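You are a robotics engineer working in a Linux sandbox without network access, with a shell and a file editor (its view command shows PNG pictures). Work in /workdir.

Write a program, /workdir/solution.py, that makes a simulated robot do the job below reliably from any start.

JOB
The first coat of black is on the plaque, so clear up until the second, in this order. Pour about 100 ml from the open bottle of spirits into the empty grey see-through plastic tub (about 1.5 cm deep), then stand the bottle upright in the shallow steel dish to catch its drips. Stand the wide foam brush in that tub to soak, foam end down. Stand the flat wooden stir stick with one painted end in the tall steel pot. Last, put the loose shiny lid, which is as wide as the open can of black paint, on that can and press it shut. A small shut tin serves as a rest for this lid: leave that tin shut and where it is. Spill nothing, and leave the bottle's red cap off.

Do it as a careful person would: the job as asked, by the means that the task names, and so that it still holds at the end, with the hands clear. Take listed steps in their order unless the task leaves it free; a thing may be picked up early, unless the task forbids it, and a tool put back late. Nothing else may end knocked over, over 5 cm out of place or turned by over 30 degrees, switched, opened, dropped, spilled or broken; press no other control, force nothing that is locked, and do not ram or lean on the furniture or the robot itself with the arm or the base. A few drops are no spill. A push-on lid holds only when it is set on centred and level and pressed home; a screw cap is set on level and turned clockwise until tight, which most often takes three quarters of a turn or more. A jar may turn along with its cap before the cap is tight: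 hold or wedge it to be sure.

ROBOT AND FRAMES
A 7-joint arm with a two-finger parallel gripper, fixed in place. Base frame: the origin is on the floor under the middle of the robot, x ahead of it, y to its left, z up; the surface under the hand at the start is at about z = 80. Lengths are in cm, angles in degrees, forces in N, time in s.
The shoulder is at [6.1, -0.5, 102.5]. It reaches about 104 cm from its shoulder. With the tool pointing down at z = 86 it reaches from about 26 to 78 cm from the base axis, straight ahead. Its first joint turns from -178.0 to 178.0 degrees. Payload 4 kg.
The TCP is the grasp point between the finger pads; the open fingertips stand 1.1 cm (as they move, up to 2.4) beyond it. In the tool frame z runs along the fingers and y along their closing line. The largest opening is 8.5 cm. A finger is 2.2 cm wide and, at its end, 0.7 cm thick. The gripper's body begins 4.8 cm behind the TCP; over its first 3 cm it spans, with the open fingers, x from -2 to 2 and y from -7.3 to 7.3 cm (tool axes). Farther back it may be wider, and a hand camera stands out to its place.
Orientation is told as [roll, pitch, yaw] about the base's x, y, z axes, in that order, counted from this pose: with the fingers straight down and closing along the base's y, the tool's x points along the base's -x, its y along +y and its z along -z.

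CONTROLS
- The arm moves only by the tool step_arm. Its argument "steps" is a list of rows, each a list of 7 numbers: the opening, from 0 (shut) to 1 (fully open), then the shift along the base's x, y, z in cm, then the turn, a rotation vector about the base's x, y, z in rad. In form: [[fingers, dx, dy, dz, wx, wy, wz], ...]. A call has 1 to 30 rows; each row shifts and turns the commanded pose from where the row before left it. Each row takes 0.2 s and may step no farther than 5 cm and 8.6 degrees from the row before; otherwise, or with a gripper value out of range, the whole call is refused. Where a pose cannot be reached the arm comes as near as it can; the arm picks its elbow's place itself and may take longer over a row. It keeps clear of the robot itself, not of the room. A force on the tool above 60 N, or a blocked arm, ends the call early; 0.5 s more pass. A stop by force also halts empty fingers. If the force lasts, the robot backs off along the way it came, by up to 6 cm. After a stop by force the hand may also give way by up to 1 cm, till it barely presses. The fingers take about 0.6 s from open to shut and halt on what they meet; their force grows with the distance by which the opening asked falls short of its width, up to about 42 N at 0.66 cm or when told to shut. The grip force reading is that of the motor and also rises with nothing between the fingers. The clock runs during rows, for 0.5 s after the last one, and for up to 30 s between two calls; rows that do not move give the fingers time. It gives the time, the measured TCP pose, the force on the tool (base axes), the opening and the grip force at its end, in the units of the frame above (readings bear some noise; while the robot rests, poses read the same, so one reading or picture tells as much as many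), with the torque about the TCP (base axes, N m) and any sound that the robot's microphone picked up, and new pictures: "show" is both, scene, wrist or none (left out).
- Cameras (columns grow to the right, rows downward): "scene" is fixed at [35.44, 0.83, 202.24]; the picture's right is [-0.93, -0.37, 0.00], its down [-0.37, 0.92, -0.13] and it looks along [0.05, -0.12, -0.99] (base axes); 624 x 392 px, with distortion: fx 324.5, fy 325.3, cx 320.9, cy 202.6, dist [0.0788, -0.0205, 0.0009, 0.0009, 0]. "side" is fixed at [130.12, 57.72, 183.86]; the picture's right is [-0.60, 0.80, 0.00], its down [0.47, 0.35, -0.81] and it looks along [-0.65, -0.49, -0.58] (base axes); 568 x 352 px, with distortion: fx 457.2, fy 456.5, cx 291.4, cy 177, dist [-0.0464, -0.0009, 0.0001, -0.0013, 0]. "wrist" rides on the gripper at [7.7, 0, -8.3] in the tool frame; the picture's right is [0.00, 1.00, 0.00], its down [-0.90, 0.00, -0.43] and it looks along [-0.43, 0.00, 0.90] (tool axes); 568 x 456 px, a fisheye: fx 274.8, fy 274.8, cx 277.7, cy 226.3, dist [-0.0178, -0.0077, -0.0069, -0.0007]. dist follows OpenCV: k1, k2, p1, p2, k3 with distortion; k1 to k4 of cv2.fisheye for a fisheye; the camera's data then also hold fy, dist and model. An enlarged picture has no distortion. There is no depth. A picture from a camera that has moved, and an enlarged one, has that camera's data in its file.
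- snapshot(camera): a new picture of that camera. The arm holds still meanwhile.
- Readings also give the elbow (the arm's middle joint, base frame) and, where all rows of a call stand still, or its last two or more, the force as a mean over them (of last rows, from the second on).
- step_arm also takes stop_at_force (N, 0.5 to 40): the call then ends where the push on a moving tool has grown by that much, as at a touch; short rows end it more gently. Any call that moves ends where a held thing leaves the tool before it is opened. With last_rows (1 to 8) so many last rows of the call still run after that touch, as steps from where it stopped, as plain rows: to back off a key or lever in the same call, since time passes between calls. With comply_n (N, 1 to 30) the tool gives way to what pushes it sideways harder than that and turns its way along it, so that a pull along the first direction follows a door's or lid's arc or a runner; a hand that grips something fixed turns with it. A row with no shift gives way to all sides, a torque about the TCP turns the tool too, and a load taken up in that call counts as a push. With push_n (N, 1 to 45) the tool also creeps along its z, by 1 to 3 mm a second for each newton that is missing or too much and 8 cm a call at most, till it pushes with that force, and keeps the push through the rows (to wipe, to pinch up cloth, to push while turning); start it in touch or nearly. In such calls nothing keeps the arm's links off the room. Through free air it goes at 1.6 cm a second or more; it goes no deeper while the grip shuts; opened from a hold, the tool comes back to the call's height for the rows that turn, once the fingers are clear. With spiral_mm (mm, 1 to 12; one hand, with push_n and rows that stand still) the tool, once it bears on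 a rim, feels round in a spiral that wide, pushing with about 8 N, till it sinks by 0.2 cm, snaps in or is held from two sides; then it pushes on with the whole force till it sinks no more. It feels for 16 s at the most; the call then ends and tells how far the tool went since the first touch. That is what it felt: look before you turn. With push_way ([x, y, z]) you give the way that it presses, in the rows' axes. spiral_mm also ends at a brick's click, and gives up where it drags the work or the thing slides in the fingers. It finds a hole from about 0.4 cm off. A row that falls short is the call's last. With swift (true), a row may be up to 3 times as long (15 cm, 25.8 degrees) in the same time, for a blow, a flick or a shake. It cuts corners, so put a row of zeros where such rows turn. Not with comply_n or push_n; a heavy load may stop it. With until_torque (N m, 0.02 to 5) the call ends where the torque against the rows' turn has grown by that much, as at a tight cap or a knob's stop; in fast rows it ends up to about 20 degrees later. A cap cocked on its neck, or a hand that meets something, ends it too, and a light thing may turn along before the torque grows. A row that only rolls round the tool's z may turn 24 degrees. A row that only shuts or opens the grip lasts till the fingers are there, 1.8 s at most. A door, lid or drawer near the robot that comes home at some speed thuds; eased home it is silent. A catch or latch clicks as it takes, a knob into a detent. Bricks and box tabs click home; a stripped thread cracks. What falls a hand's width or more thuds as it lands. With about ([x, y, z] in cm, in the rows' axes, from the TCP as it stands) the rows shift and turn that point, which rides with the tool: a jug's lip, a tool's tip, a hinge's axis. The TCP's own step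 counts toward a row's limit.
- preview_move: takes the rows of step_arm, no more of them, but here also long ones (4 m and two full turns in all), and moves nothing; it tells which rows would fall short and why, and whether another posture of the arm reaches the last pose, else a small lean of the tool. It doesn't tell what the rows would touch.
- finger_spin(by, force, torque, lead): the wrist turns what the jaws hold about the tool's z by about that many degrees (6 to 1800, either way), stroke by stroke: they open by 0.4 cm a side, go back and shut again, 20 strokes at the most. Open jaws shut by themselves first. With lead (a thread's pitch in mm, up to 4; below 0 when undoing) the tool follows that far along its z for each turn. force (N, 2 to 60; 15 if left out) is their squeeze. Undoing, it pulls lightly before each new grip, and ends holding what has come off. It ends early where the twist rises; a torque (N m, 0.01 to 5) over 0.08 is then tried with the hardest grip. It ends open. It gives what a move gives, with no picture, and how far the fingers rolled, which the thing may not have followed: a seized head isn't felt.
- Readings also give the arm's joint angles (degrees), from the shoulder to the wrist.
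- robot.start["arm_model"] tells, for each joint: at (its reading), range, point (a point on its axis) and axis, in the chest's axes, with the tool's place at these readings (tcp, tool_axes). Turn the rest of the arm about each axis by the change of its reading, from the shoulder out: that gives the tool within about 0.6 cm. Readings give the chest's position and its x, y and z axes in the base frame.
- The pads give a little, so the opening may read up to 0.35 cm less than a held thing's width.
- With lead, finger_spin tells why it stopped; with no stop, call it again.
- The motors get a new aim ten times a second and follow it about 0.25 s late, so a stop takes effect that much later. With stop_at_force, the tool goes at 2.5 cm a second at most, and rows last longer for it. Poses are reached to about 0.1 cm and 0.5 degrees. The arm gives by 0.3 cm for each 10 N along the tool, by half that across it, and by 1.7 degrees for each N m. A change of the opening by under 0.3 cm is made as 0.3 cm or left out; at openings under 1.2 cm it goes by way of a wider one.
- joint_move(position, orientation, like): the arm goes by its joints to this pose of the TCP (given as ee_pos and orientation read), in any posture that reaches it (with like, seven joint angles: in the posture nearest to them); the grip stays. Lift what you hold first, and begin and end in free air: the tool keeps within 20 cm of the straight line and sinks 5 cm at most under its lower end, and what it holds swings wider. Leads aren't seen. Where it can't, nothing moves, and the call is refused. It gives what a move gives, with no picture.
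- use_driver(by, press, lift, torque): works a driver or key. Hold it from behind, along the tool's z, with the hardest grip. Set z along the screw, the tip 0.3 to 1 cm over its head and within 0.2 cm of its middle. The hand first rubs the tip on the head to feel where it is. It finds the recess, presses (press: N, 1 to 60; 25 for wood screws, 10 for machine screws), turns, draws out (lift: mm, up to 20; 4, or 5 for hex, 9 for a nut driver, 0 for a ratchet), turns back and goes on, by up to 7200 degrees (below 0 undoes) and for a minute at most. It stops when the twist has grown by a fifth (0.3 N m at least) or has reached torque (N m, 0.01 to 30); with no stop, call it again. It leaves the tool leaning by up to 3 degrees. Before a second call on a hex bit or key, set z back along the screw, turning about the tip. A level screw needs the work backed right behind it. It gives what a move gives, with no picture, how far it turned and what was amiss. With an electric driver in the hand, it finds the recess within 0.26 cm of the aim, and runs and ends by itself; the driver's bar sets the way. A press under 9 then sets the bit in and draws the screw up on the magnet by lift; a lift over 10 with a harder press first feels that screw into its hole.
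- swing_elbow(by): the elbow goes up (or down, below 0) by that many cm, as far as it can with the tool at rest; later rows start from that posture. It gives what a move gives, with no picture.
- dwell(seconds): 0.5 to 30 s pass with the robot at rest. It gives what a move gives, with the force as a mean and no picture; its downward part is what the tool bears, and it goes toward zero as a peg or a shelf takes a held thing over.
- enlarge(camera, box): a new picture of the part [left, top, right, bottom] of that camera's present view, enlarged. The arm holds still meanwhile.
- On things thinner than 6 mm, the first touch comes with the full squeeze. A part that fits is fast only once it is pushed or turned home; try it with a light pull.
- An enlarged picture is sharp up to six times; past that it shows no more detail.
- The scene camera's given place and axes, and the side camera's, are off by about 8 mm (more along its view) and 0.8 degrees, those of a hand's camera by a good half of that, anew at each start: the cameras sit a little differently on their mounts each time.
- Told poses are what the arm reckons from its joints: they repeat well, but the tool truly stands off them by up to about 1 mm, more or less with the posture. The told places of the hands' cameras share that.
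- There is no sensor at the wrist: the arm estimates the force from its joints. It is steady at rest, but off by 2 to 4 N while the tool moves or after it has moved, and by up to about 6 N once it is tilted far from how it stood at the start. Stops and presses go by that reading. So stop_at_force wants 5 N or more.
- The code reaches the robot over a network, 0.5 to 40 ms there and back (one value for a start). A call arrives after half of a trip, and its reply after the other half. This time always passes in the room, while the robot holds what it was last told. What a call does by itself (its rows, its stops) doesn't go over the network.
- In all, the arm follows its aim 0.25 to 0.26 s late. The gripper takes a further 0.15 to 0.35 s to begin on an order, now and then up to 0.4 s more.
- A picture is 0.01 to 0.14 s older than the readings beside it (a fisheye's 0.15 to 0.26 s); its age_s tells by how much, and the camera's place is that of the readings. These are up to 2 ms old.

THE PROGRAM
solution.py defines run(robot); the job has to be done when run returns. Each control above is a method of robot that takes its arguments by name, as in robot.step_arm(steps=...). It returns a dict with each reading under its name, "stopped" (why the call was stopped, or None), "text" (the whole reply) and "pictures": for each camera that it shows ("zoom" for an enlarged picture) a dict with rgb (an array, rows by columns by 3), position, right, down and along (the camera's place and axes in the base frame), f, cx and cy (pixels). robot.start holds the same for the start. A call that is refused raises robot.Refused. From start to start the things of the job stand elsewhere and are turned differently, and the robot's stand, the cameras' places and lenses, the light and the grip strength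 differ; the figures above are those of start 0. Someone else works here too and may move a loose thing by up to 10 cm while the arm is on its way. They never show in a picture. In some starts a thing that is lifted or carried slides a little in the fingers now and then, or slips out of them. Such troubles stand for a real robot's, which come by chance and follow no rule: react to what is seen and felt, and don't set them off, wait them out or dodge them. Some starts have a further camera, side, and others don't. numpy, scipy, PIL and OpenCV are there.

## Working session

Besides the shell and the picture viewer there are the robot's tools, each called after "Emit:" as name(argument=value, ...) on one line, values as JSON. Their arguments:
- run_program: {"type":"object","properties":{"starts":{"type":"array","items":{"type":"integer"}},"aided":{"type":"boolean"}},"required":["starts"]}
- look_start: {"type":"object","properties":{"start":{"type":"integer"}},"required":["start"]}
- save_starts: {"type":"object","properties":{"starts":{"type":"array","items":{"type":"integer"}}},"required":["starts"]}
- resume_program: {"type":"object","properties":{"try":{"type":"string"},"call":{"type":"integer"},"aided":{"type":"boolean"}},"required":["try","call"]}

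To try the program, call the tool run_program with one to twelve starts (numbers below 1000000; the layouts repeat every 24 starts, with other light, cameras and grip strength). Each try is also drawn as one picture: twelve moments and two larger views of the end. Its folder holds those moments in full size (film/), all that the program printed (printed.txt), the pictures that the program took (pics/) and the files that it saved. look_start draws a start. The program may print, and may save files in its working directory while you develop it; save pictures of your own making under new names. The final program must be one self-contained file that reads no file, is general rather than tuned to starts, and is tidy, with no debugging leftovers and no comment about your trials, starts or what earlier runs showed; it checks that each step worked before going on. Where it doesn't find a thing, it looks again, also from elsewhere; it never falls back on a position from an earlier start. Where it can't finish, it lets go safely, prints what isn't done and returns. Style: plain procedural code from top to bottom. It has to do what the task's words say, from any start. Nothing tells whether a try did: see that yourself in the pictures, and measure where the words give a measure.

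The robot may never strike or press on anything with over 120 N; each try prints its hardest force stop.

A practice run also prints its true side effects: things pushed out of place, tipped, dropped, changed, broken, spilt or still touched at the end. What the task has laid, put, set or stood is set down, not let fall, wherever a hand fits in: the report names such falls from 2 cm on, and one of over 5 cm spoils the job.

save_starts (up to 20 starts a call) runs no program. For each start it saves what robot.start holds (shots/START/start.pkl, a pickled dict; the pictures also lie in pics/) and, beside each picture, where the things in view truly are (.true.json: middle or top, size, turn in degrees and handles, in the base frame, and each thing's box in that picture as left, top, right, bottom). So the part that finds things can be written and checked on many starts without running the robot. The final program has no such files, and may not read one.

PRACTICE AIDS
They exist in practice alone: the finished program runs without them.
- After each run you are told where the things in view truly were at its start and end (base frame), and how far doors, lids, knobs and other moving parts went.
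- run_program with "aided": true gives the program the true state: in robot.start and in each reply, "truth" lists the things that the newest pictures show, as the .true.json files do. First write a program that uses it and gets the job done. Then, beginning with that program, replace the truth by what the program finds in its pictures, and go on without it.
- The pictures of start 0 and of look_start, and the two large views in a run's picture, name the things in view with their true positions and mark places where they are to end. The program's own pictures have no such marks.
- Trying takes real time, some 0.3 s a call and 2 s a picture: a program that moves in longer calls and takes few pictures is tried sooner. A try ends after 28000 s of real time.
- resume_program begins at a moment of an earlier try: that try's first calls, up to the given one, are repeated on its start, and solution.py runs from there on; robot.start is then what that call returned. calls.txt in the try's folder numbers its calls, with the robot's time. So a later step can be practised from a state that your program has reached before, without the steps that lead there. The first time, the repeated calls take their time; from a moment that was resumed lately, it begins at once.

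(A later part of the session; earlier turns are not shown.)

```bash
cd /workdir && cat mk.sh && wc -l src/* && cat src/a_head.py src/b_arm.py
```

```text
cd /workdir; cat src/a_head.py src/b_arm.py $(ls src/c_*.py 2>/dev/null) src/d_bottle.py src/d_stand.py src/d_lid.py $(ls src/f_*.py 2>/dev/null) > core.py; cat core.py src/x_dev.py > dev.py
[ -n "$1" ] && cat dev.py $@ > solution.py; true
   118 src/a_head.py
   325 src/b_arm.py
   103 src/c_1cam.py
    93 src/c_2round.py
   148 src/c_3find.py
   116 src/c_4long.py
    58 src/d_bottle.py
    60 src/d_lid.py
    88 src/d_stand.py
    19 src/e1.py
    27 src/e10.py
    19 src/e11.py
    29 src/e2.py
    14 src/e3.py
    33 src/e4.py
    23 src/e5.py
    30 src/e6.py
    18 src/e7.py
    22 src/e8.py
    19 src/e9.py
   184 src/f_1look.py
   388 src/f_2steps.py
    96 src/x_base.py
    83 src/x_dev.py
  2113 total
"""Clear up the painting bench: pour spirits, put away bottle, brush and stick, shut the can.

Lengths are in cm and angles in degrees, in the robot's base frame. A pose is (position, axes).
"""
import warnings
from functools import partial

import cv2
import numpy as np
from scipy import ndimage, optimize
from scipy.sparse import csgraph
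from scipy.spatial.transform import Rotation

TABLE = 80.0
UP = np.array([0.0, 0.0, 1.0])
TOOL_DOWN = np.diag([-1.0, 1.0, -1.0])
WRIST_BACK = 31.0   # from the TCP to the wrist's middle

# Radius and height of the room that each round thing takes up.
BULK = {"bottle": (3.9, 24.3), "tub": (5.0, 9.5), "dish": (7.5, 4.1), "pot": (4.0, 10.5),
        "can": (5.6, 10.9), "lid": (5.3, 8.2), "tin": (3.6, 7.5), "cap": (1.8, 2.2)}
# The robot's own column and the pole of its stand: x, y, radius, top.
STAND = [(6.0, 0.0, 6.5, 109.0), (-4.6, 17.0, 4.0, 250.0)]

arm = {}      # the robot, its model, its latest readings and its commanded pose
things = {}   # where each thing was last seen
in_way = {}   # further upright cylinders (x, y, radius, top) to keep clear of


class Trouble(Exception):
    """A step cannot go on as planned."""


# ---------------------------------------------------------------- geometry

def unit(vector):
    return np.asarray(vector, float) / np.linalg.norm(vector)


def level(heading):
    """The level unit vector with this heading."""
    return np.array([np.cos(np.radians(heading)), np.sin(np.radians(heading)), 0.0])


def heading_of(vector):
    return float(np.degrees(np.arctan2(vector[1], vector[0])))


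def wrapped(angle):
    return (angle + 180.0) % 360.0 - 180.0


def point(place, height):
    """The point at this height over the table."""
    return np.array([place[0], place[1], TABLE + height])


def apart(a, b):
    """The level distance between two places."""
    return float(np.hypot(a[0] - b[0], a[1] - b[1]))


def turn(axis, angle):
    return cv2.Rodrigues(unit(axis) * np.radians(angle))[0]


def turn_between(axes, goal):
    """The rotation vector (rad) that takes one set of axes to another."""
    return cv2.Rodrigues(goal @ axes.T)[0].ravel()


def aimed(heading, dip, roll=0.0):
    """Tool axes that point along a heading and dip below level; at roll 0 the camera is on top."""
    ahead, d = level(heading), np.radians(dip)
    z = ahead * np.cos(d) - UP * np.sin(d)
    x = ahead * np.sin(d) + UP * np.cos(d)
    return np.column_stack([x, np.cross(z, x), z]) @ turn(UP, roll)


def shifted(pose, shift):
    return pose[0] + shift, pose[1]


def backed(pose, distance):
    return shifted(pose, -distance * pose[1][:, 2])


def bearing(place):
    """The heading from the shoulder to a place."""
    return heading_of(np.asarray(place[:2]) - arm["shoulder"][:2])


def line(start, end, cm=4.0, degrees=10.0):
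    """Poses along the straight way to the end, without the start."""
    shift, spin = end[0] - start[0], turn_between(start[1], end[1])
    count = int(max(np.linalg.norm(shift) / cm, np.degrees(np.linalg.norm(spin)) / degrees)) + 1
    return [(start[0] + shift * f, cv2.Rodrigues(spin * f)[0] @ start[1])
            for f in np.arange(1, count + 1) / count]


def arc(start, end):
    """Poses on which the wrist goes round the robot's column to the end, without the start."""
    wrists = [backed(pose, WRIST_BACK)[0] - arm["shoulder"] for pose in (start, end)]
    swing = wrapped(heading_of(wrists[1]) - heading_of(wrists[0]))
    unswing = turn(UP, -swing)
    goal = unswing @ wrists[1]
    spin = turn_between(start[1], unswing @ end[1])
    count = int(max(np.linalg.norm(goal - wrists[0]) / 4, abs(swing) / 6,
                    np.degrees(np.linalg.norm(spin)) / 10)) + 1
    poses = []
    for f in np.arange(1, count + 1) / count:
        about = turn(UP, swing * f)
        axes = about @ cv2.Rodrigues(spin * f)[0] @ start[1]
        tcp = arm["shoulder"] + about @ (wrists[0] + (goal - wrists[0]) * f) + WRIST_BACK * axes[:, 2]
        tcp[2] = start[0][2] + (end[0][2] - start[0][2]) * f
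        poses.append((tcp, axes))
    return poses


# ---------------------------------------------------------------- the arm's model and route planning

# Balls (x, y, z, radius) that cover the hand and its camera, in the tool frame.
HAND = np.array([(0, 4.4, -6.5, 1.9), (0, -4.4, -6.5, 1.9), (0, 0, -8.8, 4.0), (0, 0, -13, 4.2),
                 (7.8, 0, -9.5, 2.4), (4.8, 2.6, -15.5, 2.7), (4.8, -2.6, -15.5, 2.7),
                 (0, 0, -18, 4.6), (0, 0, -22.5, 4.6), (0, 0, -27, 4.6), (0, 0, -31, 5.6)], float)
OPEN_FINGERS = np.array([(0, side * y, z, r) for side in (-1, 1)
                         for y, z, r in ((4.9, 0, 1.3), (5.6, -3.5, 1.7), (5.7, -7.5, 1.7))], float)
SHUT_FINGERS = np.array([(0, 0, 0.6, 1.8), (0, 1.8, -2.8, 1.8), (0, -1.8, -2.8, 1.8)], float)
MOST_BALLS = 13
RAISED = np.array([0, 0, 0, 65, 0, 0, 0.0])   # shoulder and elbow angles that hold the wrist high


def chain(joints, model=None):
    """For rows of joint angles: the TCPs, the tool axes, and a point and the axis of each joint."""
    model = model or arm["model"]
    axes, origin = np.tile(np.eye(3), (len(joints), 1, 1)), np.zeros((len(joints), 3))
    points, hinges = [], []
    for hinge, at, angle in zip(model["axis"], model["point"], np.radians(joints).T):
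        points.append(axes @ at + origin)
        hinges.append(axes @ hinge)
        cross = np.cross(np.eye(3), hinge)
        local = (np.eye(3) + np.sin(angle)[:, None, None] * cross
                 + (1 - np.cos(angle))[:, None, None] * (cross @ cross))
        axes = axes @ local
        origin = points[-1] - axes @ at
    return axes @ model["tcp"] + origin, axes @ model["tool"], np.stack(points, 1), np.stack(hinges, 1)


def load_model(start):
    """Restate the given arm model in the base frame, with all joints at zero."""
    given, chest = start["arm_model"], np.array(start["chest position"])
    model = {"axis": [unit(a) for a in given["axis"]], "point": np.array(given["point"]) + chest,
             "tcp": np.array(given["tcp"]) + chest,
             "tool": Rotation.from_matrix(np.array(given["tool_axes"]).T).as_matrix()}
    tcp, tool, points, hinges = (part[0] for part in chain(-np.array([given["at"]]), model))
    arm["model"] = {"axis": hinges, "point": points, "tcp": tcp, "tool": tool}
    arm["range"] = np.array(given["range"], float)
    arm["shoulder"] = np.array([points[0, 0], points[0, 1], points[1, 2]])


def settle(joints, tcps, tools, rounds):
    """Move the joints to the poses by the least turns, as the arm does; also gives the miss in cm."""
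    for _ in range(rounds):
        tcp, tool, points, hinges = chain(joints)
        twist = 0.5 * np.cross(tool, tools, axis=1).sum(2)
        miss = np.concatenate([(tcps - tcp) / 30, twist], 1)
        rates = np.concatenate([np.cross(hinges, tcp[:, None] - points) / 30, hinges], 2)
        weights = np.linalg.solve(rates.transpose(0, 2, 1) @ rates + 1e-3 * np.eye(6), miss[..., None])
        joints = joints + np.degrees(np.clip((rates @ weights)[..., 0], -0.5, 0.5))
    return joints, 30 * np.linalg.norm(miss, axis=1)


def postures(pose):
    """The two elbow-up postures for a pose, one for each bend of the wrist."""
    points = arm["model"]["point"]
    upper, fore = points[3, 2] - points[1, 2], points[5, 2] - points[3, 2]
    wrist = backed(pose, WRIST_BACK)[0] - arm["shoulder"]
    reach = np.clip(np.linalg.norm(wrist), upper - fore + 1, upper + fore - 1)
    elbow = np.arccos((reach ** 2 - upper ** 2 - fore ** 2) / (2 * upper * fore))
    lean = (np.arctan2(np.hypot(*wrist[:2]), wrist[2])
            - np.arctan2(fore * np.sin(elbow), upper + fore * np.cos(elbow)))
    first = [heading_of(wrist), np.degrees(lean), 0.0, np.degrees(elbow)]
    rest = (turn(UP, first[0]) @ turn([0, 1, 0], first[1] + first[3])).T @ pose[1] @ arm["model"]["tool"].T
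    a, b, c = euler(rest, "ZYZ")
    return [np.array(first + [-a, b, -c]), np.array(first + [wrapped(180 - a), -b, wrapped(180 - c)])]


def euler(matrix, order):
    with warnings.catch_warnings():
        warnings.simplefilter("ignore")
        return Rotation.from_matrix(matrix).as_euler(order, degrees=True)


def obstacles():
    """The names and the cylinders (x, y, radius, top) of all that stands about."""
    found = [("stand", part) for part in STAND]
    found += [(name, (*things[name][:2], radius, TABLE + height))
              for name, (radius, height) in BULK.items() if name in things]
    found += [(name, part) for name, parts in in_way.items() for part in parts]
    return [name for name, _ in found], np.array([part for _, part in found], float)


def leg(poses, balls, touching=()):
    """A part of a route: its poses, the balls of the fingers and their load, and what may be touched."""
    padding = np.tile([0.0, 0.0, 0.0, -99.0], (MOST_BALLS - len(balls), 1))
    return {"poses": poses, "balls": np.vstack([HAND, balls, padding]), "touching": touching}


def clearances(joints, balls, counted, cylinders):
    """For rows of joint angles: the room left to the obstacles that count, and to the table."""
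    tcp, tool, points, _ = chain(joints)
    links = [points[:, 3] + f * (points[:, 5] - points[:, 3]) for f in (0.0, 0.2, 0.4, 0.6, 0.8)]
    links.append(0.7 * points[:, 3] + 0.3 * points[:, 1])
    centres = np.concatenate([tcp[:, None] + balls[..., :3] @ tool.transpose(0, 2, 1), np.stack(links, 1)], 1)
    radii = np.concatenate([balls[..., 3], np.tile([7.5, 6.5, 5.5, 5.5, 5.5, 6.5], (len(joints), 1))], 1)
    aside = np.hypot(centres[..., :1] - cylinders[:, 0], centres[..., 1:2] - cylinders[:, 1]) - cylinders[:, 2]
    above = centres[..., 2:] - cylinders[:, 3]
    room = (np.hypot(np.maximum(aside, 0), np.maximum(above, 0)) - radii[..., None]).min(1)
    height = centres[..., 2] - radii - TABLE
    height[:, len(HAND):len(HAND) + MOST_BALLS] = 99.0
    return np.where(counted, room, 99.0).min(1), height.min(1)


def rehearse(starts, routes):
    """Follow each route from its posture in the model. Gives the last postures and a cost for each."""
    names, cylinders = obstacles()
    steps = []
    for route in routes:
        steps.append([])
        for part in route:
            counted = [name not in part["touching"] for name in names]
            steps[-1] += [(*pose, part["balls"], counted) for pose in part["poses"]]
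    joints = np.array(starts, float)
    room, height, slack = (np.full(len(routes), 99.0) for _ in range(3))
    jump, miss, travel = (np.zeros(len(routes)) for _ in range(3))
    for index in range(max(map(len, steps))):
        on = np.array([k for k, route in enumerate(steps) if index < len(route)])
        tcps, tools, balls, counted = (np.array(part) for part in zip(*(steps[k][index] for k in on)))
        moved, missed = settle(joints[on], tcps, tools, 4)
        change = np.abs(moved - joints[on]).max(1)
        free = np.minimum(moved - arm["range"][:, 0], arm["range"][:, 1] - moved) * [1, 1, 1, 1.5, 0.7, 1, 0.7]
        near, low = clearances(moved, balls, counted, cylinders)
        joints[on] = moved
        room[on], height[on] = np.minimum(room[on], near), np.minimum(height[on], low)
        slack[on] = np.minimum(slack[on], np.minimum(free.min(1), moved[:, 3] - 12))
        jump[on], miss[on] = np.maximum(jump[on], change), np.maximum(miss[on], missed)
        travel[on] += change
    cost = (8 * np.exp(-room / 1.5) + 2 * np.exp(-height / 1.5) + 8 * np.exp(-slack.clip(0) / 6)
            + (jump / 25) ** 2 + travel / 400)
    cost[(room < 0.3) | (height < 0.3) | (slack < 2) | (miss > 0.3) | (jump > 50)] = np.inf
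    return joints, cost


def plan(stages, what, held=None, anew=False, beam=8):
    """Choose the option of the first stage from which all stages go best.

    A stage takes the pose where it begins and what is held there. It gives options, each with its
    "legs", perhaps a "cost" and what is "held" after it. With anew, the arm is free to take the
    first pose in any posture.
    """
    states = [{"cost": 0.0, "joints": arm["joints"], "pose": arm["aim"], "held": held, "first": None}]
    for number, stage in enumerate(stages):
        trials = [(state, dict(option, index=index, start=state["pose"]), state["joints"]) for state in states
                  for index, option in enumerate(stage(state["pose"], state["held"]))]
        if anew and number == 0:
            trials = [(state, option, joints) for state, option, _ in trials
                      for joints in postures(option["legs"][0]["poses"][0])]
        if not trials:
            raise Trouble(f"no way to {what}")
        ends, costs = rehearse([trial[2] for trial in trials], [trial[1]["legs"] for trial in trials])
        costs += [np.abs(joints - state["joints"]).sum() / 600 for state, _, joints in trials]
        states = [{"cost": state["cost"] + option.get("cost", 0.0) + cost, "joints": end,
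                   "pose": option["legs"][-1]["poses"][-1], "held": option.get("held", state["held"]),
                   "first": state["first"] or dict(option, posture=joints)}
                  for (state, option, joints), end, cost in zip(trials, ends, costs) if np.isfinite(cost)]
        states = sorted(states, key=lambda state: state["cost"])[:beam]
        if not states:
            raise Trouble(f"no clear way to {what}")
    return dict(states[0]["first"], total=states[0]["cost"])


# ---------------------------------------------------------------- moving

def noted(reply):
    """Keep the readings of a reply."""
    arm["reply"] = reply
    arm["joints"] = np.array(reply["joint angles"], float)
    arm["pose"] = (np.array(reply["ee_pos"], float),
                   Rotation.from_euler("xyz", reply["orientation"], degrees=True).as_matrix() @ TOOL_DOWN)
    return reply


def off_aim():
    """Whether the tool stands clearly off its commanded pose."""
    return (np.linalg.norm(arm["pose"][0] - arm["aim"][0]) > 0.8
            or np.linalg.norm(turn_between(arm["pose"][1], arm["aim"][1])) > np.radians(3))


def move(poses, cm=3.5, degrees=7.0, **options):
    """Go through the poses. Gives True if a touch that was asked for ended the move."""
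    marks = [arm["aim"]]
    for pose in poses:
        marks += line(marks[-1], pose, cm, degrees)
    for first in range(0, len(marks) - 1, 30):
        part = marks[first:first + 31]
        rows = [[arm["opening"], *(b[0] - a[0]).tolist(), *turn_between(a[1], b[1]).tolist()]
                for a, b in zip(part, part[1:])]
        reply = noted(arm["robot"].step_arm(steps=rows, **options))
        arm["aim"] = part[-1]
        if reply["stopped"] or off_aim():
            arm["aim"] = arm["pose"]
            if reply["stopped"] and "stop_at_force" in options:
                return True
            raise Trouble(f"a move ended early ({reply['stopped'] or 'out of reach'})")
    return False


def reach(pose, cm=1.5):
    """Go to a pose in free air, then take out what the arm stands off it."""
    move([pose], cm)
    arm["aim"] = arm["pose"]
    move([pose])


def ease_off(shift):
    """Leave a touch by a short shift, and count from where the arm then stands."""
    rows = [[arm["opening"], *(shift / 2).tolist(), 0.0, 0.0, 0.0]] * 2
    noted(arm["robot"].step_arm(steps=rows))
    arm["aim"] = arm["pose"]


def lower(pose, beyond, force=5.0):
    """Go down to a pose and a little beyond, till something is touched. Gives how far above it that was."""
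    for _ in range(3):
        before = arm["aim"][0][2]
        touched = move([shifted(pose, -beyond * UP)], cm=0.5 if before > pose[0][2] + 2 else 0.2, stop_at_force=force)
        if not touched or arm["aim"][0][2] < pose[0][2] + 0.6 or arm["aim"][0][2] > before - 0.4:
            break
    return arm["pose"][0][2] - pose[0][2]


def follow(legs, **options):
    return move([pose for part in legs for pose in part["poses"]], **options)


def set_fingers(gap, rows=4):
    """Ask for this gap (cm) and give the gap that the fingers reach."""
    arm["opening"] = float(np.clip(gap / 8.5, 0.0, 1.0))
    return noted(arm["robot"].step_arm(steps=[[arm["opening"]] + [0.0] * 6] * rows))["finger_gap"]


def posture_route(goal, balls):
    """The postures by which the arm best gets to the goal, directly or raised on the way."""
    ends = np.array([arm["joints"], goal])
    tcp, tool, _, _ = chain(ends)
    marks = [ends]
    for rise in (5, 10, 15, 20):
        marks.append(settle(marks[-1], tcp + rise * UP, tool, 4)[0])
    marks = np.vstack(marks[::2]).clip(*(arm["range"] + [2, -2]).T)
    marks[:2] = ends
    raising = (RAISED - marks) * [0, 1, 0, 1, 0, 0, 0]
    marks = np.vstack([marks, marks + 0.4 * raising, (marks + raising)[:2]])
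    cylinders, balls = obstacles()[1], leg([], balls)["balls"]

    def freedom(path):
        room, height = clearances(path, np.tile(balls, (len(path), 1, 1)), True, cylinders)
        tcps, tools, _, _ = chain(path)
        lowest = (tcps[:, None, 2] + tools[:, 2] @ balls[:, :3].T - balls[:, 3]).min(1) - TABLE
        return np.minimum(room, np.minimum(height, lowest))

    needed = np.concatenate([np.minimum(freedom(ends) - 0.2, 1.0), np.ones(len(marks) - 2)])
    costs = np.zeros((len(marks), len(marks)))
    for i, j in zip(*np.triu_indices(len(marks), 1)):
        path = np.linspace(marks[i], marks[j], int(np.abs(marks[j] - marks[i]).max() / 3) + 2)
        free = freedom(path)
        if free.min() >= min(needed[i], needed[j]):
            costs[i, j] = 8 + len(path) + 60 * np.exp(-free / 2).sum()
    before = csgraph.dijkstra(costs, directed=False, indices=1, return_predecessors=True)[1]
    if before[0] < 0:
        raise Trouble("no clear way for a change of posture")
    route = [before[0]]
    while route[-1] != 1:
        route.append(before[route[-1]])
    return marks[route]


def joint_step(joints):
    """Go by the joints to a posture nearby. Gives False if the arm refuses it."""
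    tcp, tool = (part[0] for part in chain(joints[None])[:2])
    try:
        reply = noted(arm["robot"].joint_move(position=tcp.tolist(), like=joints.tolist(),
                                              orientation=euler(tool @ TOOL_DOWN, "xyz").tolist()))
    except arm["robot"].Refused:
        return False
    arm["aim"] = tcp, tool
    if reply["stopped"] or off_aim():
        arm["aim"] = arm["pose"]
        raise Trouble(f"a change of posture ended early ({reply['stopped']})")
    return True


def travel(goal, balls=OPEN_FINGERS):
    """Go to a posture in steps short enough to keep to the planned route."""
    start = arm["joints"]
    for mark in posture_route(goal, balls):
        done, stride = 0.0, 1 / (int((np.abs(mark - start) * [1, 1, 1, 1, 1, 1, 0.4]).max() / 55) + 1)
        while done < 0.999:
            shares = [min(1.0, done + factor * stride) for factor in (1, 1.4, 0.6, 1.9, 0.3, 2.5)]
            done = next((share for share in shares if joint_step(start + share * (mark - start))), None)
            if done is None:
                raise Trouble("the arm refuses a change of posture")
        start = mark


def begin(option, balls=OPEN_FINGERS):
    """Take the first pose of a planned option, in the planned posture."""
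    tcp, tool = option["legs"][0]["poses"][0]
    travel(settle(option["posture"][None], tcp[None], tool[None], 6)[0][0], balls)


def renewed(option, stage, held=None):
    """The same option of a stage, for where the things are now known to be."""
    return {**option, **stage(option["start"], held)[option["index"]]}


def weight(seconds):
    """The mean downward force on the resting tool."""
    return -noted(arm["robot"].dwell(seconds=seconds))["mean force"][2]


def ways_up(start, _, touching=(), balls=OPEN_FINGERS):
    """Options to bring the empty hand up and away from where it has worked."""
    return [{"cost": back / 20 + (14 - rise) / 8,
             "legs": [leg(line(start, shifted(backed(start, back), rise * UP)), balls, touching)]}
            for back in (0, 4) for rise in (6, 10, 14)]


def carried(start, end, rise):
    """Poses that carry a thing round to the end, this much above the higher of the two."""
    height = max(start[0][2], end[0][2]) + rise - TABLE
    raised, over = (point(start[0], height), start[1]), (point(end[0], height), end[1])
    return line(start, raised) + arc(raised, over) + line(over, end)
```

```bash
cd /workdir && cat src/f_1look.py src/f_2steps.py
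```

```text
# ---------------------------------------------------------------- keeping track of the things

# The headings and dips from which the hand looks over the bench; the second round is for what the first missed.
SURVEYS = [[(55, 72), (25, 52), (-10, 75), (-45, 52), (-78, 72)],
           [(-95, 55), (-60, 70), (-25, 45), (5, 62), (40, 45), (70, 60)]]
BENCH, BENCH_HALF = np.array([25.0, -10.0]), 80
seen = {}   # for each round thing, its sightings since it last moved


def look(cameras=None):
    """Fresh views, taken with the arm at rest."""
    weight(0.5)
    return [as_view(arm["robot"].snapshot(camera=camera)["pictures"][camera], camera)
            for camera in cameras or arm["cameras"]]


def enlarged(view, middle, half):
    """A sharper view of what lies within half (cm) of a point; the view itself if it doesn't show the point."""
    pixel, size = project(view, middle), np.array(view["clear"].shape[::-1])
    margin = half * view["f"] / np.linalg.norm(middle - view["position"])
    if (pixel < 0).any() or (pixel > size).any():
        return view
    box = np.concatenate([np.maximum(pixel - margin, 0), np.minimum(pixel + margin, size)]).astype(int)
    try:
        picture = arm["robot"].enlarge(camera=view["camera"], box=box.tolist())["pictures"]["zoom"]
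    except arm["robot"].Refused:
        return view
    return as_view(picture, view["camera"], view["white"])


def past_load(views):
    """The views without what the hand holds."""
    tcp, tool = arm["pose"]
    balls = arm["held"]["balls"][3:] if arm["held"] else []
    return [masked(view, [tcp + tool @ ball[:3] + BALL * ball[3] for ball in balls]) for view in views]


def record(name, sights):
    """Keep new sightings of a thing: all from the hand, and the latest from each fixed camera."""
    fixed = {sight["view"]["camera"] for sight in sights} - {"wrist"}
    seen[name] = [sight for sight in seen.get(name, [])[-9:] if sight["view"]["camera"] not in fixed] + sights


def recalibrate():
    things.update(calibrate([sight for sights in seen.values() for sight in sights], {name: things[name] for name in seen}))


def locate(name, views):
    """Bring a round thing's place up to date. Gives whether it was seen."""
    fit = spotted(past_load(views), name)
    if fit is None:
        return False
    place, sights = fit
    if np.median([np.linalg.norm(misfit(sight, things[name])) * sight["doubt"] * sight["grain"] for sight in sights]) > 0.6:
        seen[name], things[name] = [], place
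    record(name, sights)
    things[name] = place_from(seen[name], things[name])
    return True


def fit_lying(name, views, middle, along, raised):
    """Fit the brush or stick where it lies; raised allows for its resting on something. Gives whether it fits."""
    views = [masked(view, standing_parts()) for view in views]
    moves = free_moves(along, unit(np.cross(UP, along)), 0.6, 0.5, 0.04, *((1.5, 0.12) if raised else (1e-3, 1e-3)))
    score, middle, along = bar_fit(views, name, middle, along, moves)
    if score > 0.45:
        things[name] = {"middle": middle, "along": along}
    return score > 0.45


def locate_lying(name, views, near, half):
    """Bring the pose of the lying brush or stick up to date. Gives whether it was seen."""
    score, middle, along = bar_search(table_maps(views, near, half), name, near)
    last = things.get(name)
    if last and (score < 0.38 or (apart(middle, last["middle"]) < 1.5 and along @ last["along"] > 0.99)):
        return fit_lying(name, views, last["middle"], last["along"], False)
    return score >= 0.38 and fit_lying(name, views, middle, along, len(views) > 1)


def sight(name, views):
    if name in BARS:
        return locate_lying(name, views, things[name]["middle"][:2], 30)
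    return locate(name, views)


def refresh(views):
    """Bring the places of all round things up to date, and with them the cameras' mounts."""
    for name in list(seen):
        locate(name, views)
    recalibrate()
    things["bottle" if "bottle" not in seen else "tin"] = things["dish" if "bottle" not in seen else "lid"]
    if "lid" in seen:
        things["tin"] = things["lid"]


def overview(stops):
    """Views of the bench from high up."""
    views = []
    for heading, dip in stops:
        travel(postures(backed((point(arm["shoulder"] + 27 * level(heading), 75), aimed(heading, dip)), -WRIST_BACK))[0])
        views += look(["wrist"])
    return views + look([camera for camera in arm["cameras"] if camera != "wrist"])


def identify(views):
    """Find all things in the views, and calibrate the cameras by them. Gives the names of those not found."""
    places = {}
    for name in CIRCLES:
        places.update({name: place for score, place in search(views, name, BENCH, BENCH_HALF, 1.2)[::-1]
                       if score > LIKELY[name] and all(apart(place, spot) > CIRCLES[other][0][0] + 1.5
                                                       for other, spot in places.items())})
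    if "turntable" in places:
        in_way["turntable"] = [(*places.pop("turntable"), 13.7, TABLE + 7.6)]
    things.update(places)
    for reach_cm in (1.5, 0.6):
        seen.clear()
        for name in set(CLEAR) & set(places):
            sights = [sighting(view, name, things[name], reach_cm * (1 if view["camera"] == "wrist" else 2)) for view in views]
            sights = [sight for sight in sights if sight and sight["score"] > 0.7 * CLEAR[name]]
            if sights:
                seen[name] = sights
        if seen:
            recalibrate()
    if "lid" in seen:
        things["tin"] = things["lid"]
    in_way["boards"] = boards_in(table_maps(views, BENCH, BENCH_HALF), BENCH)
    return ([name for name in CLEAR if name not in seen]
            + [name for name in BARS if not locate_lying(name, views, BENCH, BENCH_HALF)])


def survey():
    views = []
    for stops in SURVEYS:
        views += overview(stops)
        missing = identify(views)
        if not missing:
            return
    raise Trouble("not found: " + ", ".join(missing))


def peeks(target, view, start, _):
    """Options to bring the hand's camera to where it looks down on a point, past the fingers and their load."""
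    held = arm["held"]
    balls, eye = held["balls"] if held else OPEN_FINGERS, start[1].T @ (view["position"] - start[0])
    rays = [unit([aside, -up, 1]) @ view["axes"] for aside in (0, -0.45, 0.45, -0.7, 0.7) for up in (0, 0.3)]
    rays = [start[1].T @ ray for ray in rays if sampled(view, (view["position"] + 30 * ray + 6 * BALL)[None])[1].all()]
    options = []
    for swing in (0, -35, 35, -70, 70):
        for nod in (0, 15, 28) if held and held["name"] == "bottle" else range(-30, 76, 15):
            axes = turn(UP, swing) @ turn(unit(np.cross(UP, start[1][:, 2] + 0.1 * start[1][:, 0])), nod) @ start[1]
            for ray in rays:
                steep = np.degrees(np.arcsin(-axes[2] @ ray))
                for distance in (28, 36) if 48 < steep < 75 else ():
                    end = target - axes @ (eye + distance * ray), axes
                    options.append({"cost": abs(steep - 60) / 10 + distance / 20, "legs": [
                        leg(carried(start, end, 0), balls, [held["name"]] if held else [])]})
    return options


def peek(target):
    """Move to where the hand's camera sees a point well, and give fresh views."""
    view = past_load(look(["wrist"]))[0]
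    follow(plan([partial(peeks, target, view)], "look from nearby")["legs"], cm=2.5, degrees=5)
    return look()


def middle_of(name):
    return things[name]["middle"] if name in BARS else point(things[name], BULK[name][1] / 2)


def find(name):
    """Make sure of where a thing is, looking from elsewhere if need be."""
    views = look()
    if not arm["held"]:
        refresh(views)
    if sight(name, views) or sight(name, peek(middle_of(name))):
        return
    for stops in SURVEYS if not arm["held"] else ():
        views = overview(stops)
        if locate_lying(name, views, BENCH, BENCH_HALF) if name in BARS else locate(name, views):
            return
    raise Trouble(f"the {name} is not to be seen")


# ---------------------------------------------------------------- taking and bringing

def approach(name, stages, gap):
    """Bring the open fingers up to a thing, making sure of its place on the way. Gives the planned grip."""
    for _ in range(4):
        find(name)
        option, planned = plan(stages, f"take the {name}", anew=True), middle_of(name)
        set_fingers(gap)
        begin(option)
        views = look()
        refresh(views)
        if not sight(name, views) or apart(middle_of(name), planned) > 1.5:
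            continue
        move([renewed(option, stages[0])["ready"]], cm=2.5)
        sight(name, look())
        if apart(middle_of(name), planned) < 1.5:
            return renewed(option, stages[0])
        move(option["legs"][0]["poses"][:1])
    raise Trouble(f"the {name} is not where it was seen")


def grip(name, option, squeeze, width, balls):
    """Shut the fingers on a thing and lift it; if they don't find its width, let go and draw back."""
    gap = set_fingers(squeeze, 5)
    if not width - 0.6 < gap < width + 0.5:
        set_fingers(width + 2)
        move([option["ready"]], cm=1.5)
        raise Trouble(f"the fingers missed the {name}")
    arm["held"] = {"name": name, "gap": gap, "balls": balls, "taken": option["hold"], "pose": option.get("held")}
    move([option["lifted"]], cm=2.0)
    check_hold()


def holding():
    return bool(arm["held"]) and abs(arm["reply"]["finger_gap"] - arm["held"]["gap"]) < 0.3


def check_hold():
    if not holding():
        raise Trouble(f"the {arm['held']['name']} has slipped from the fingers")


def release(gap):
    set_fingers(gap)
    arm["held"] = None


def rise(touching=(), balls=SHUT_FINGERS):
    """Bring the hand up from where it has worked."""
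    try:
        follow(plan([partial(ways_up, touching=touching, balls=balls)], "rise")["legs"])
    except Trouble:
        move([shifted(arm["aim"], 8 * UP)], cm=1.5)


def bring(target, stages, what):
    """Carry the held thing along the first leg of a plan, and make sure there of the target's place."""
    for _ in range(4):
        option, planned = plan(stages, what, arm["held"]["pose"]), things[target]
        follow(option["legs"][:1], cm=2.5, degrees=5)
        views = look()
        check_hold()
        if not locate(target, views):
            here = arm["aim"]
            find(target)
            if apart(things[target], planned) < 1.5:
                move(carried(arm["aim"], here, 0), cm=2.5, degrees=5)
        if apart(things[target], planned) < 1.5:
            return option, views
    raise Trouble(f"the {target} is not where it was seen")


# ---------------------------------------------------------------- pouring

WANTED = 103.0            # ml; in the tub this stands nearly 1.5 cm deep
ML_PER_NEWTON = 130.0
ML_PER_CM = 72.0
tub = {"ml": 0.0, "tilt": 52.0}   # what has been poured, and the tilt from which to go on


def take_bottle():
    option = approach("bottle", [bottle_grips, pours, bottle_stands, ways_up], 8.5)
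    reach(option["ready"])
    move([option["hold"]], cm=1.2)
    del seen["bottle"]
    try:
        grip("bottle", option, 0.0, 7.3, BOTTLE_BALLS)
    finally:
        if not holding():
            seen["bottle"] = []


def run_out(pose_at):
    """Tilt the bottle on, a little at a time, till the loss of weight tells that enough has run out.

    The force reading shifts with each move, so only its fall while the arm rests is used.
    """
    flow, stamp, unsure = 0.0, arm["reply"]["time_s"], 0.0
    while tub["tilt"] < 112:
        times, weights = [], []
        while len(times) < 4 or flow > 5.0:
            weights.append(weight(0.5) * ML_PER_NEWTON)
            times.append(arm["reply"]["time_s"] - 0.25)
            if len(times) < 3:
                continue
            before, flow = flow, -np.polyfit(times[-4:], weights[-4:], 1)[0]
            gone = max(flow, 0.0) * (times[-1] - max(stamp, times[0])) + (before + flow) / 2 * max(times[0] - stamp, 0.0)
            stamp, unsure = times[-1], unsure + gone
            print("  pour", tub["tilt"], np.round([times[-1], weights[-1], flow, unsure, tub["ml"]], 1))  # DEV
            if flow > 3.5 or tub["ml"] > 0:
                tub["ml"], unsure = tub["ml"] + unsure, 0.0
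            if tub["ml"] + 0.8 * flow > WANTED - 5:
                tub["ml"] += 0.8 * max(flow, 0.0)
                return
        check_hold()
        unsure = float(np.clip(unsure, 0.0, 3.0 * max(flow, 0.0)))
        tub["tilt"] += 2.0 if tub["tilt"] > 77 or tub["ml"] > 0 else 3.0
        move([pose_at(tub["tilt"])], degrees=4)
    raise Trouble("the bottle has run dry")


def liquid_height(view):
    """The height over the table of the liquid's line on the tub's far wall, or None if it doesn't show."""
    place, sights = pinned([view], "tub", things["tub"], 0.8)
    if not sights:
        return None
    heights = np.arange(0.0, 5.0, 0.03)
    away = heading_of(place - eye_of(view)[:2])
    wall = np.array([point(place, 0) + 4.8 * level(away + angle) for angle in range(-55, 56)])
    colour, shown = sampled(view, wall + heights[:, None, None] * UP)
    steps = np.abs(ndimage.gaussian_filter(np.log(colour.mean(2) + 0.05), 2, order=(1, 0))) * shown
    strength = np.percentile(steps, 35, axis=1)
    print("  level", np.round(strength[::3] * 1000).astype(int).tolist())  # DEV
    lines = heights[(strength == ndimage.maximum_filter1d(strength, 11)) & (strength > max(0.004, 0.3 * strength.max()))]
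    return lines.max() if len(lines) else None


def pour():
    if not arm["held"]:
        take_bottle()
    for _ in range(3):
        if tub["ml"] < 0.8 * WANTED:
            option = bring("tub", [pours, bottle_stands, ways_up], "pour")[0]
            pose_at = partial(pour_pose, option["heading"], option["side"])
            try:
                move([pose_at(tilt) for tilt in np.linspace(0, tub["tilt"], 10)], cm=1.5, degrees=3)
                run_out(pose_at)
            finally:
                if holding():
                    move([pose_at(tilt) for tilt in np.linspace(tub["tilt"] - 6, 0, 10)], cm=2.0, degrees=6)
                tub["tilt"] -= 5
        views = peek(point(things["tub"], 4))
        height = liquid_height(past_load([enlarged(views[0], point(things["tub"], 4), 9)])[0])
        print("poured", tub, "line", height)  # DEV
        if height is not None and 0.45 < (height - FLOOR) * ML_PER_CM / tub["ml"] < 1.7:
            tub["ml"] = (height - FLOOR) * ML_PER_CM
        if tub["ml"] >= 0.8 * WANTED:
            return
    raise Trouble("too little has run into the tub")


def stand_bottle():
    if not arm["held"]:
        take_bottle()
    option = renewed(bring("dish", [bottle_stands, ways_up], "stand the bottle in the dish")[0], bottle_stands)
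    reach(option["above"])
    move([shifted(option["stood"], 5.5 * UP)], cm=2.0)
    if not -0.6 < lower(option["stood"], 1.0, 6.0) < 2.5:
        move([option["above"]], cm=1.5)
        raise Trouble("the bottle does not come down on the floor of the dish")
    release(8.5)
    things["bottle"] = things["dish"]
    move([backed(arm["aim"], 8)], cm=1.5)
    rise(["bottle", "dish"], OPEN_FINGERS)
    place, sights = pinned(look(), "bottle", things["dish"], 2.0)
    print("bottle stands", evidence(sights), place - things["dish"])  # DEV
    if evidence(sights) < 1 or apart(place, things["dish"]) > 3:
        seen["bottle"] = []
        raise Trouble("the bottle does not stand in the dish")


# ---------------------------------------------------------------- standing the brush and the stick

def take_long(name):
    """Pick the brush or stick off the table. Gives the plan for standing it."""
    shape = LONG[name]
    in_way.pop(name, None)
    option = approach(name, [partial(long_grips, name)], shape["around"])
    move([shifted(option["hold"], 1.2 * UP)], cm=2.0)
    if option["on table"]:
        lower(option["hold"], 0.6)
        ease_off(0.15 * UP)
    else:
        lower(option["hold"], 0.0)
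    held = dict(option["held"], middle=option["held"]["middle"] + option["hold"][1].T @ (option["hold"][0] - arm["aim"][0]))
    standing = plan([partial(long_stands, name), ways_up], f"stand the {name}", held, anew=True)
    grip(name, dict(option, held=held), shape["squeeze"], 2 * BARS[name]["half"], long_balls(name, held))
    return standing


def measure_hold(name, views):
    """See how the brush or stick now lies in the fingers."""
    (tcp, tool), held = arm["pose"], arm["held"]["pose"]
    middle, along = tcp + tool @ held["middle"], tool @ held["along"]
    views = [view if view["camera"] == "wrist" else enlarged(view, middle, 20) for view in views]
    score, middle, along = bar_fit(views, name, middle, along, free_moves(along, tool[:, 1], 1.0, 0.1, 0.02, 0.3, 0.08),
                                   np.cross(along, tool[:, 1]))
    print("in hand", name, round(score, 2), held, tool.T @ (middle - tcp), tool.T @ along)  # DEV
    if score > 0.5:
        arm["held"]["pose"] = {"middle": tool.T @ (middle - tcp), "along": tool.T @ along}


def stands_in(name, views):
    """Whether the views show the brush or stick standing in its vessel; if so, it is noted as an obstacle."""
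    poses = [leaning(name, heading, slant) for heading in range(0, 360, 6) for slant in range(10, 50, 3)]
    middles, alongs = (np.array(part) for part in zip(*poses))
    flats = alongs * [1, 1, 0]
    found, shown = sum(np.array(bar_scores(view, cv2.GaussianBlur(tint(view["colour"], "pale wood"), (0, 0), 1), name, middles, alongs, flats))
                       for view in views)
    best = np.argmax(found / np.maximum(shown, 0.5))
    moves = free_moves(alongs[best], unit(np.cross(UP, alongs[best])), 0.7, 0.6, 0.05, 0.6, 0.05)
    score, middle, along = bar_fit(views, name, middles[best], alongs[best], moves, flats[best])
    tip = middle + BARS[name]["tip"] * along
    print("stands", name, round(score, 2), middle, along, "tip", tip - point(things[LONG[name]["into"]], 0))  # DEV
    if score < 0.3 or apart(tip, things[LONG[name]["into"]]) > 6.5 or tip[2] > TABLE + 4:
        return False
    in_way[name] = bar_cylinders(name, middle, along)
    return True


def stand_long(name):
    shape, stage = LONG[name], partial(long_stands, name)
    vessel, option = shape["into"], None if arm["held"] else take_long(name)
    for _ in range(4):
        option = option or plan([stage, ways_up], f"stand the {name}", arm["held"]["pose"], anew=True)
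        planned = things[vessel]
        begin(option, arm["held"]["balls"])
        views = look()
        check_hold()
        measure_hold(name, views)
        here = locate(vessel, views)
        if not here:
            find(vessel)
            begin(option, arm["held"]["balls"])
        option = renewed(option, stage, arm["held"]["pose"])
        if apart(things[vessel], planned) < 1.5:
            break
        option = None
    else:
        raise Trouble(f"the {vessel} is not where it was seen")
    move([option["above"]], cm=2.0, degrees=4)
    short = lower(option["stood"], 1.5)
    print("lowered", name, round(short, 2))  # DEV
    check_hold()
    if short > 3:
        move([option["above"]], cm=1.5)
        raise Trouble(f"the {name} does not go down into the {vessel}")
    release(shape["around"] + 1)
    in_way[name] = bar_cylinders(name, *leaning(name, option["heading"], shape["slant"]))
    move([backed(arm["aim"], 7)], cm=1.5)
    rise([name], finger_balls(shape["around"] + 1))
    if not (stands_in(name, look()) or stands_in(name, peek(point(things[vessel], 14)))):
        raise Trouble(f"the {name} does not stand in the {vessel}")


# ---------------------------------------------------------------- shutting the can

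def lid_seen_at(views, near, reach_cm):
    """The place of the lid at about this point, from sharp views, or None."""
    circles = [(radius, near[2] - TABLE + 0.28, side) for radius, _, side in CIRCLES["lid"]]
    sights = [sighting(view, "lid", near[:2], reach_cm, circles) for view in views]
    sights = [sight for sight in sights if sight and sight["score"] > CLEAR["lid"]]
    return place_from(sights, near[:2]) if sights else None


def lay_lid():
    """Bring the lid onto the can and slide it to the middle, where it sinks in."""
    if not arm["held"]:
        option = approach("lid", [lid_grips, lid_sets, partial(ways_up, touching=["can"], balls=SHUT_FINGERS)], LID_GAP)
        reach(option["ready"])
        move([option["hold"]], cm=1.0)
        grip("lid", option, 0.0, 2 * LID_HALF, lid_balls(option["held"]))
        del seen["lid"]
    option, views = bring("can", [lid_sets], "lay the lid on the can")
    tcp, tool = arm["pose"]
    middle = tcp + tool @ arm["held"]["pose"]
    sharp = [enlarged(view, (middle + point(things["can"], CAN_TOP)) / 2, 15) for view in views if view["camera"] != "wrist"]
    place = lid_seen_at(sharp, middle, 1.5)
    can = pinned(past_load(sharp), "can", things["can"], 0.6)
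    print("lid in hand", None if place is None else place - middle[:2], "can", can[0] - things["can"], len(can[1]), things["can"], middle)  # DEV
    option = renewed(option, lid_sets, arm["held"]["pose"])
    move([option["above"]], cm=2.0)
    reach(shifted(option["laid"], 1.0 * UP))
    short = lower(option["laid"], 0.6)
    print("lid laid", round(short, 2))  # DEV
    check_hold()
    ease_off(0.1 * UP)
    release(LID_GAP)
    things["lid"] = things["can"]
    move([backed(arm["aim"], 3)], cm=1.0)
    set_fingers(0.0)
    reach(backed(option["home"], 3.5))
    move([backed(option["home"], -0.1)], cm=0.2)
    move([backed(option["home"], 3)], cm=1.0)
    rise(["can", "lid"])


def press_lid():
    """Press on the lid's middle. Gives whether it was heard to snap home."""
    option = plan([lid_presses], "press the lid", anew=True)
    begin(option, SHUT_FINGERS)
    view = enlarged(look(["wrist"])[0], point(things["can"], CAN_TOP), 9)
    place = lid_seen_at([view], point(things["can"], CAN_TOP), 2.5)
    print("lid on can", None if place is None else place - things["can"], option["cost"])  # DEV
    move([shifted(option["touch"], 1.5 * UP)], cm=2.0)
    short = lower(option["touch"], 0.8)
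    for force in (18, 25):
        reply = noted(arm["robot"].step_arm(steps=[[0.0] * 7] * 8, push_n=force, push_way=[0, 0, -1]))
        print("press", round(short, 2), force, reply.get("heard"), arm["pose"][0] - option["touch"][0], reply["contact_force"])  # DEV
        if "snap" in str(reply.get("heard")):
            break
    ease_off(2 * UP)
    move([option["above"]])
    return "snap" in str(reply.get("heard"))


def shut_can():
    lay_lid()
    if not press_lid():
        raise Trouble("the lid has not snapped home")


# ---------------------------------------------------------------- the job

def recover():
    """After trouble: note whether the hand still holds its thing, and get an empty hand clear."""
    weight(0.5)
    arm["aim"] = arm["pose"]
    if not holding():
        arm["held"] = None
        if arm["pose"][0][2] < TABLE + 14:
            rise(obstacles()[0])


def let_go():
    """Set down what the hand holds, where it was taken from if there is a way, and get clear."""
    if holding():
        held = arm["held"]
        try:
            follow(plan([lambda start, _: [{"cost": height / 10, "legs": [leg(
                carried(start, shifted(held["taken"], 5 * UP), height), held["balls"], [held["name"], "tin"])]}
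                for height in (2, 12, 22)]], "put it back")["legs"], cm=2.5, degrees=5)
        except Trouble:
            arm["aim"] = arm["pose"]
        lower((point(arm["aim"][0], 1.5), arm["aim"][1]), 0.0)
        release(held["gap"] + 2)
        move([backed(arm["aim"], 7)], cm=1.5)
    rise(obstacles()[0])


def run(robot):
    arm.update(robot=robot, held=None, opening=1.0,
               cameras=["wrist"] + [camera for camera in ("scene", "side") if camera in robot.start["pictures"]])
    load_model(robot.start)
    noted(robot.start)
    arm["aim"] = arm["pose"]
    steps = [("find the things", survey, 1),
             ("pour the spirits into the tub", pour, 3),
             ("stand the bottle in the dish", stand_bottle, 3),
             ("stand the brush in the tub", partial(stand_long, "brush"), 8),
             ("stand the stick in the pot", partial(stand_long, "stick"), 8),
             ("shut the can", shut_can, 1)]
    for number, (what, step, tries) in enumerate(steps):
        for _ in range(tries):
            try:
                step()
                print("done", what, arm["reply"]["time_s"])  # DEV
                break
            except (Trouble, robot.Refused) as trouble:
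                print(f"Trying to {what}: {trouble}.")
                recover()
        else:
            let_go()
            print("Not done: " + "; ".join(what for what, _, _ in steps[number:]) + ".")
            return
    print("All done.")
```

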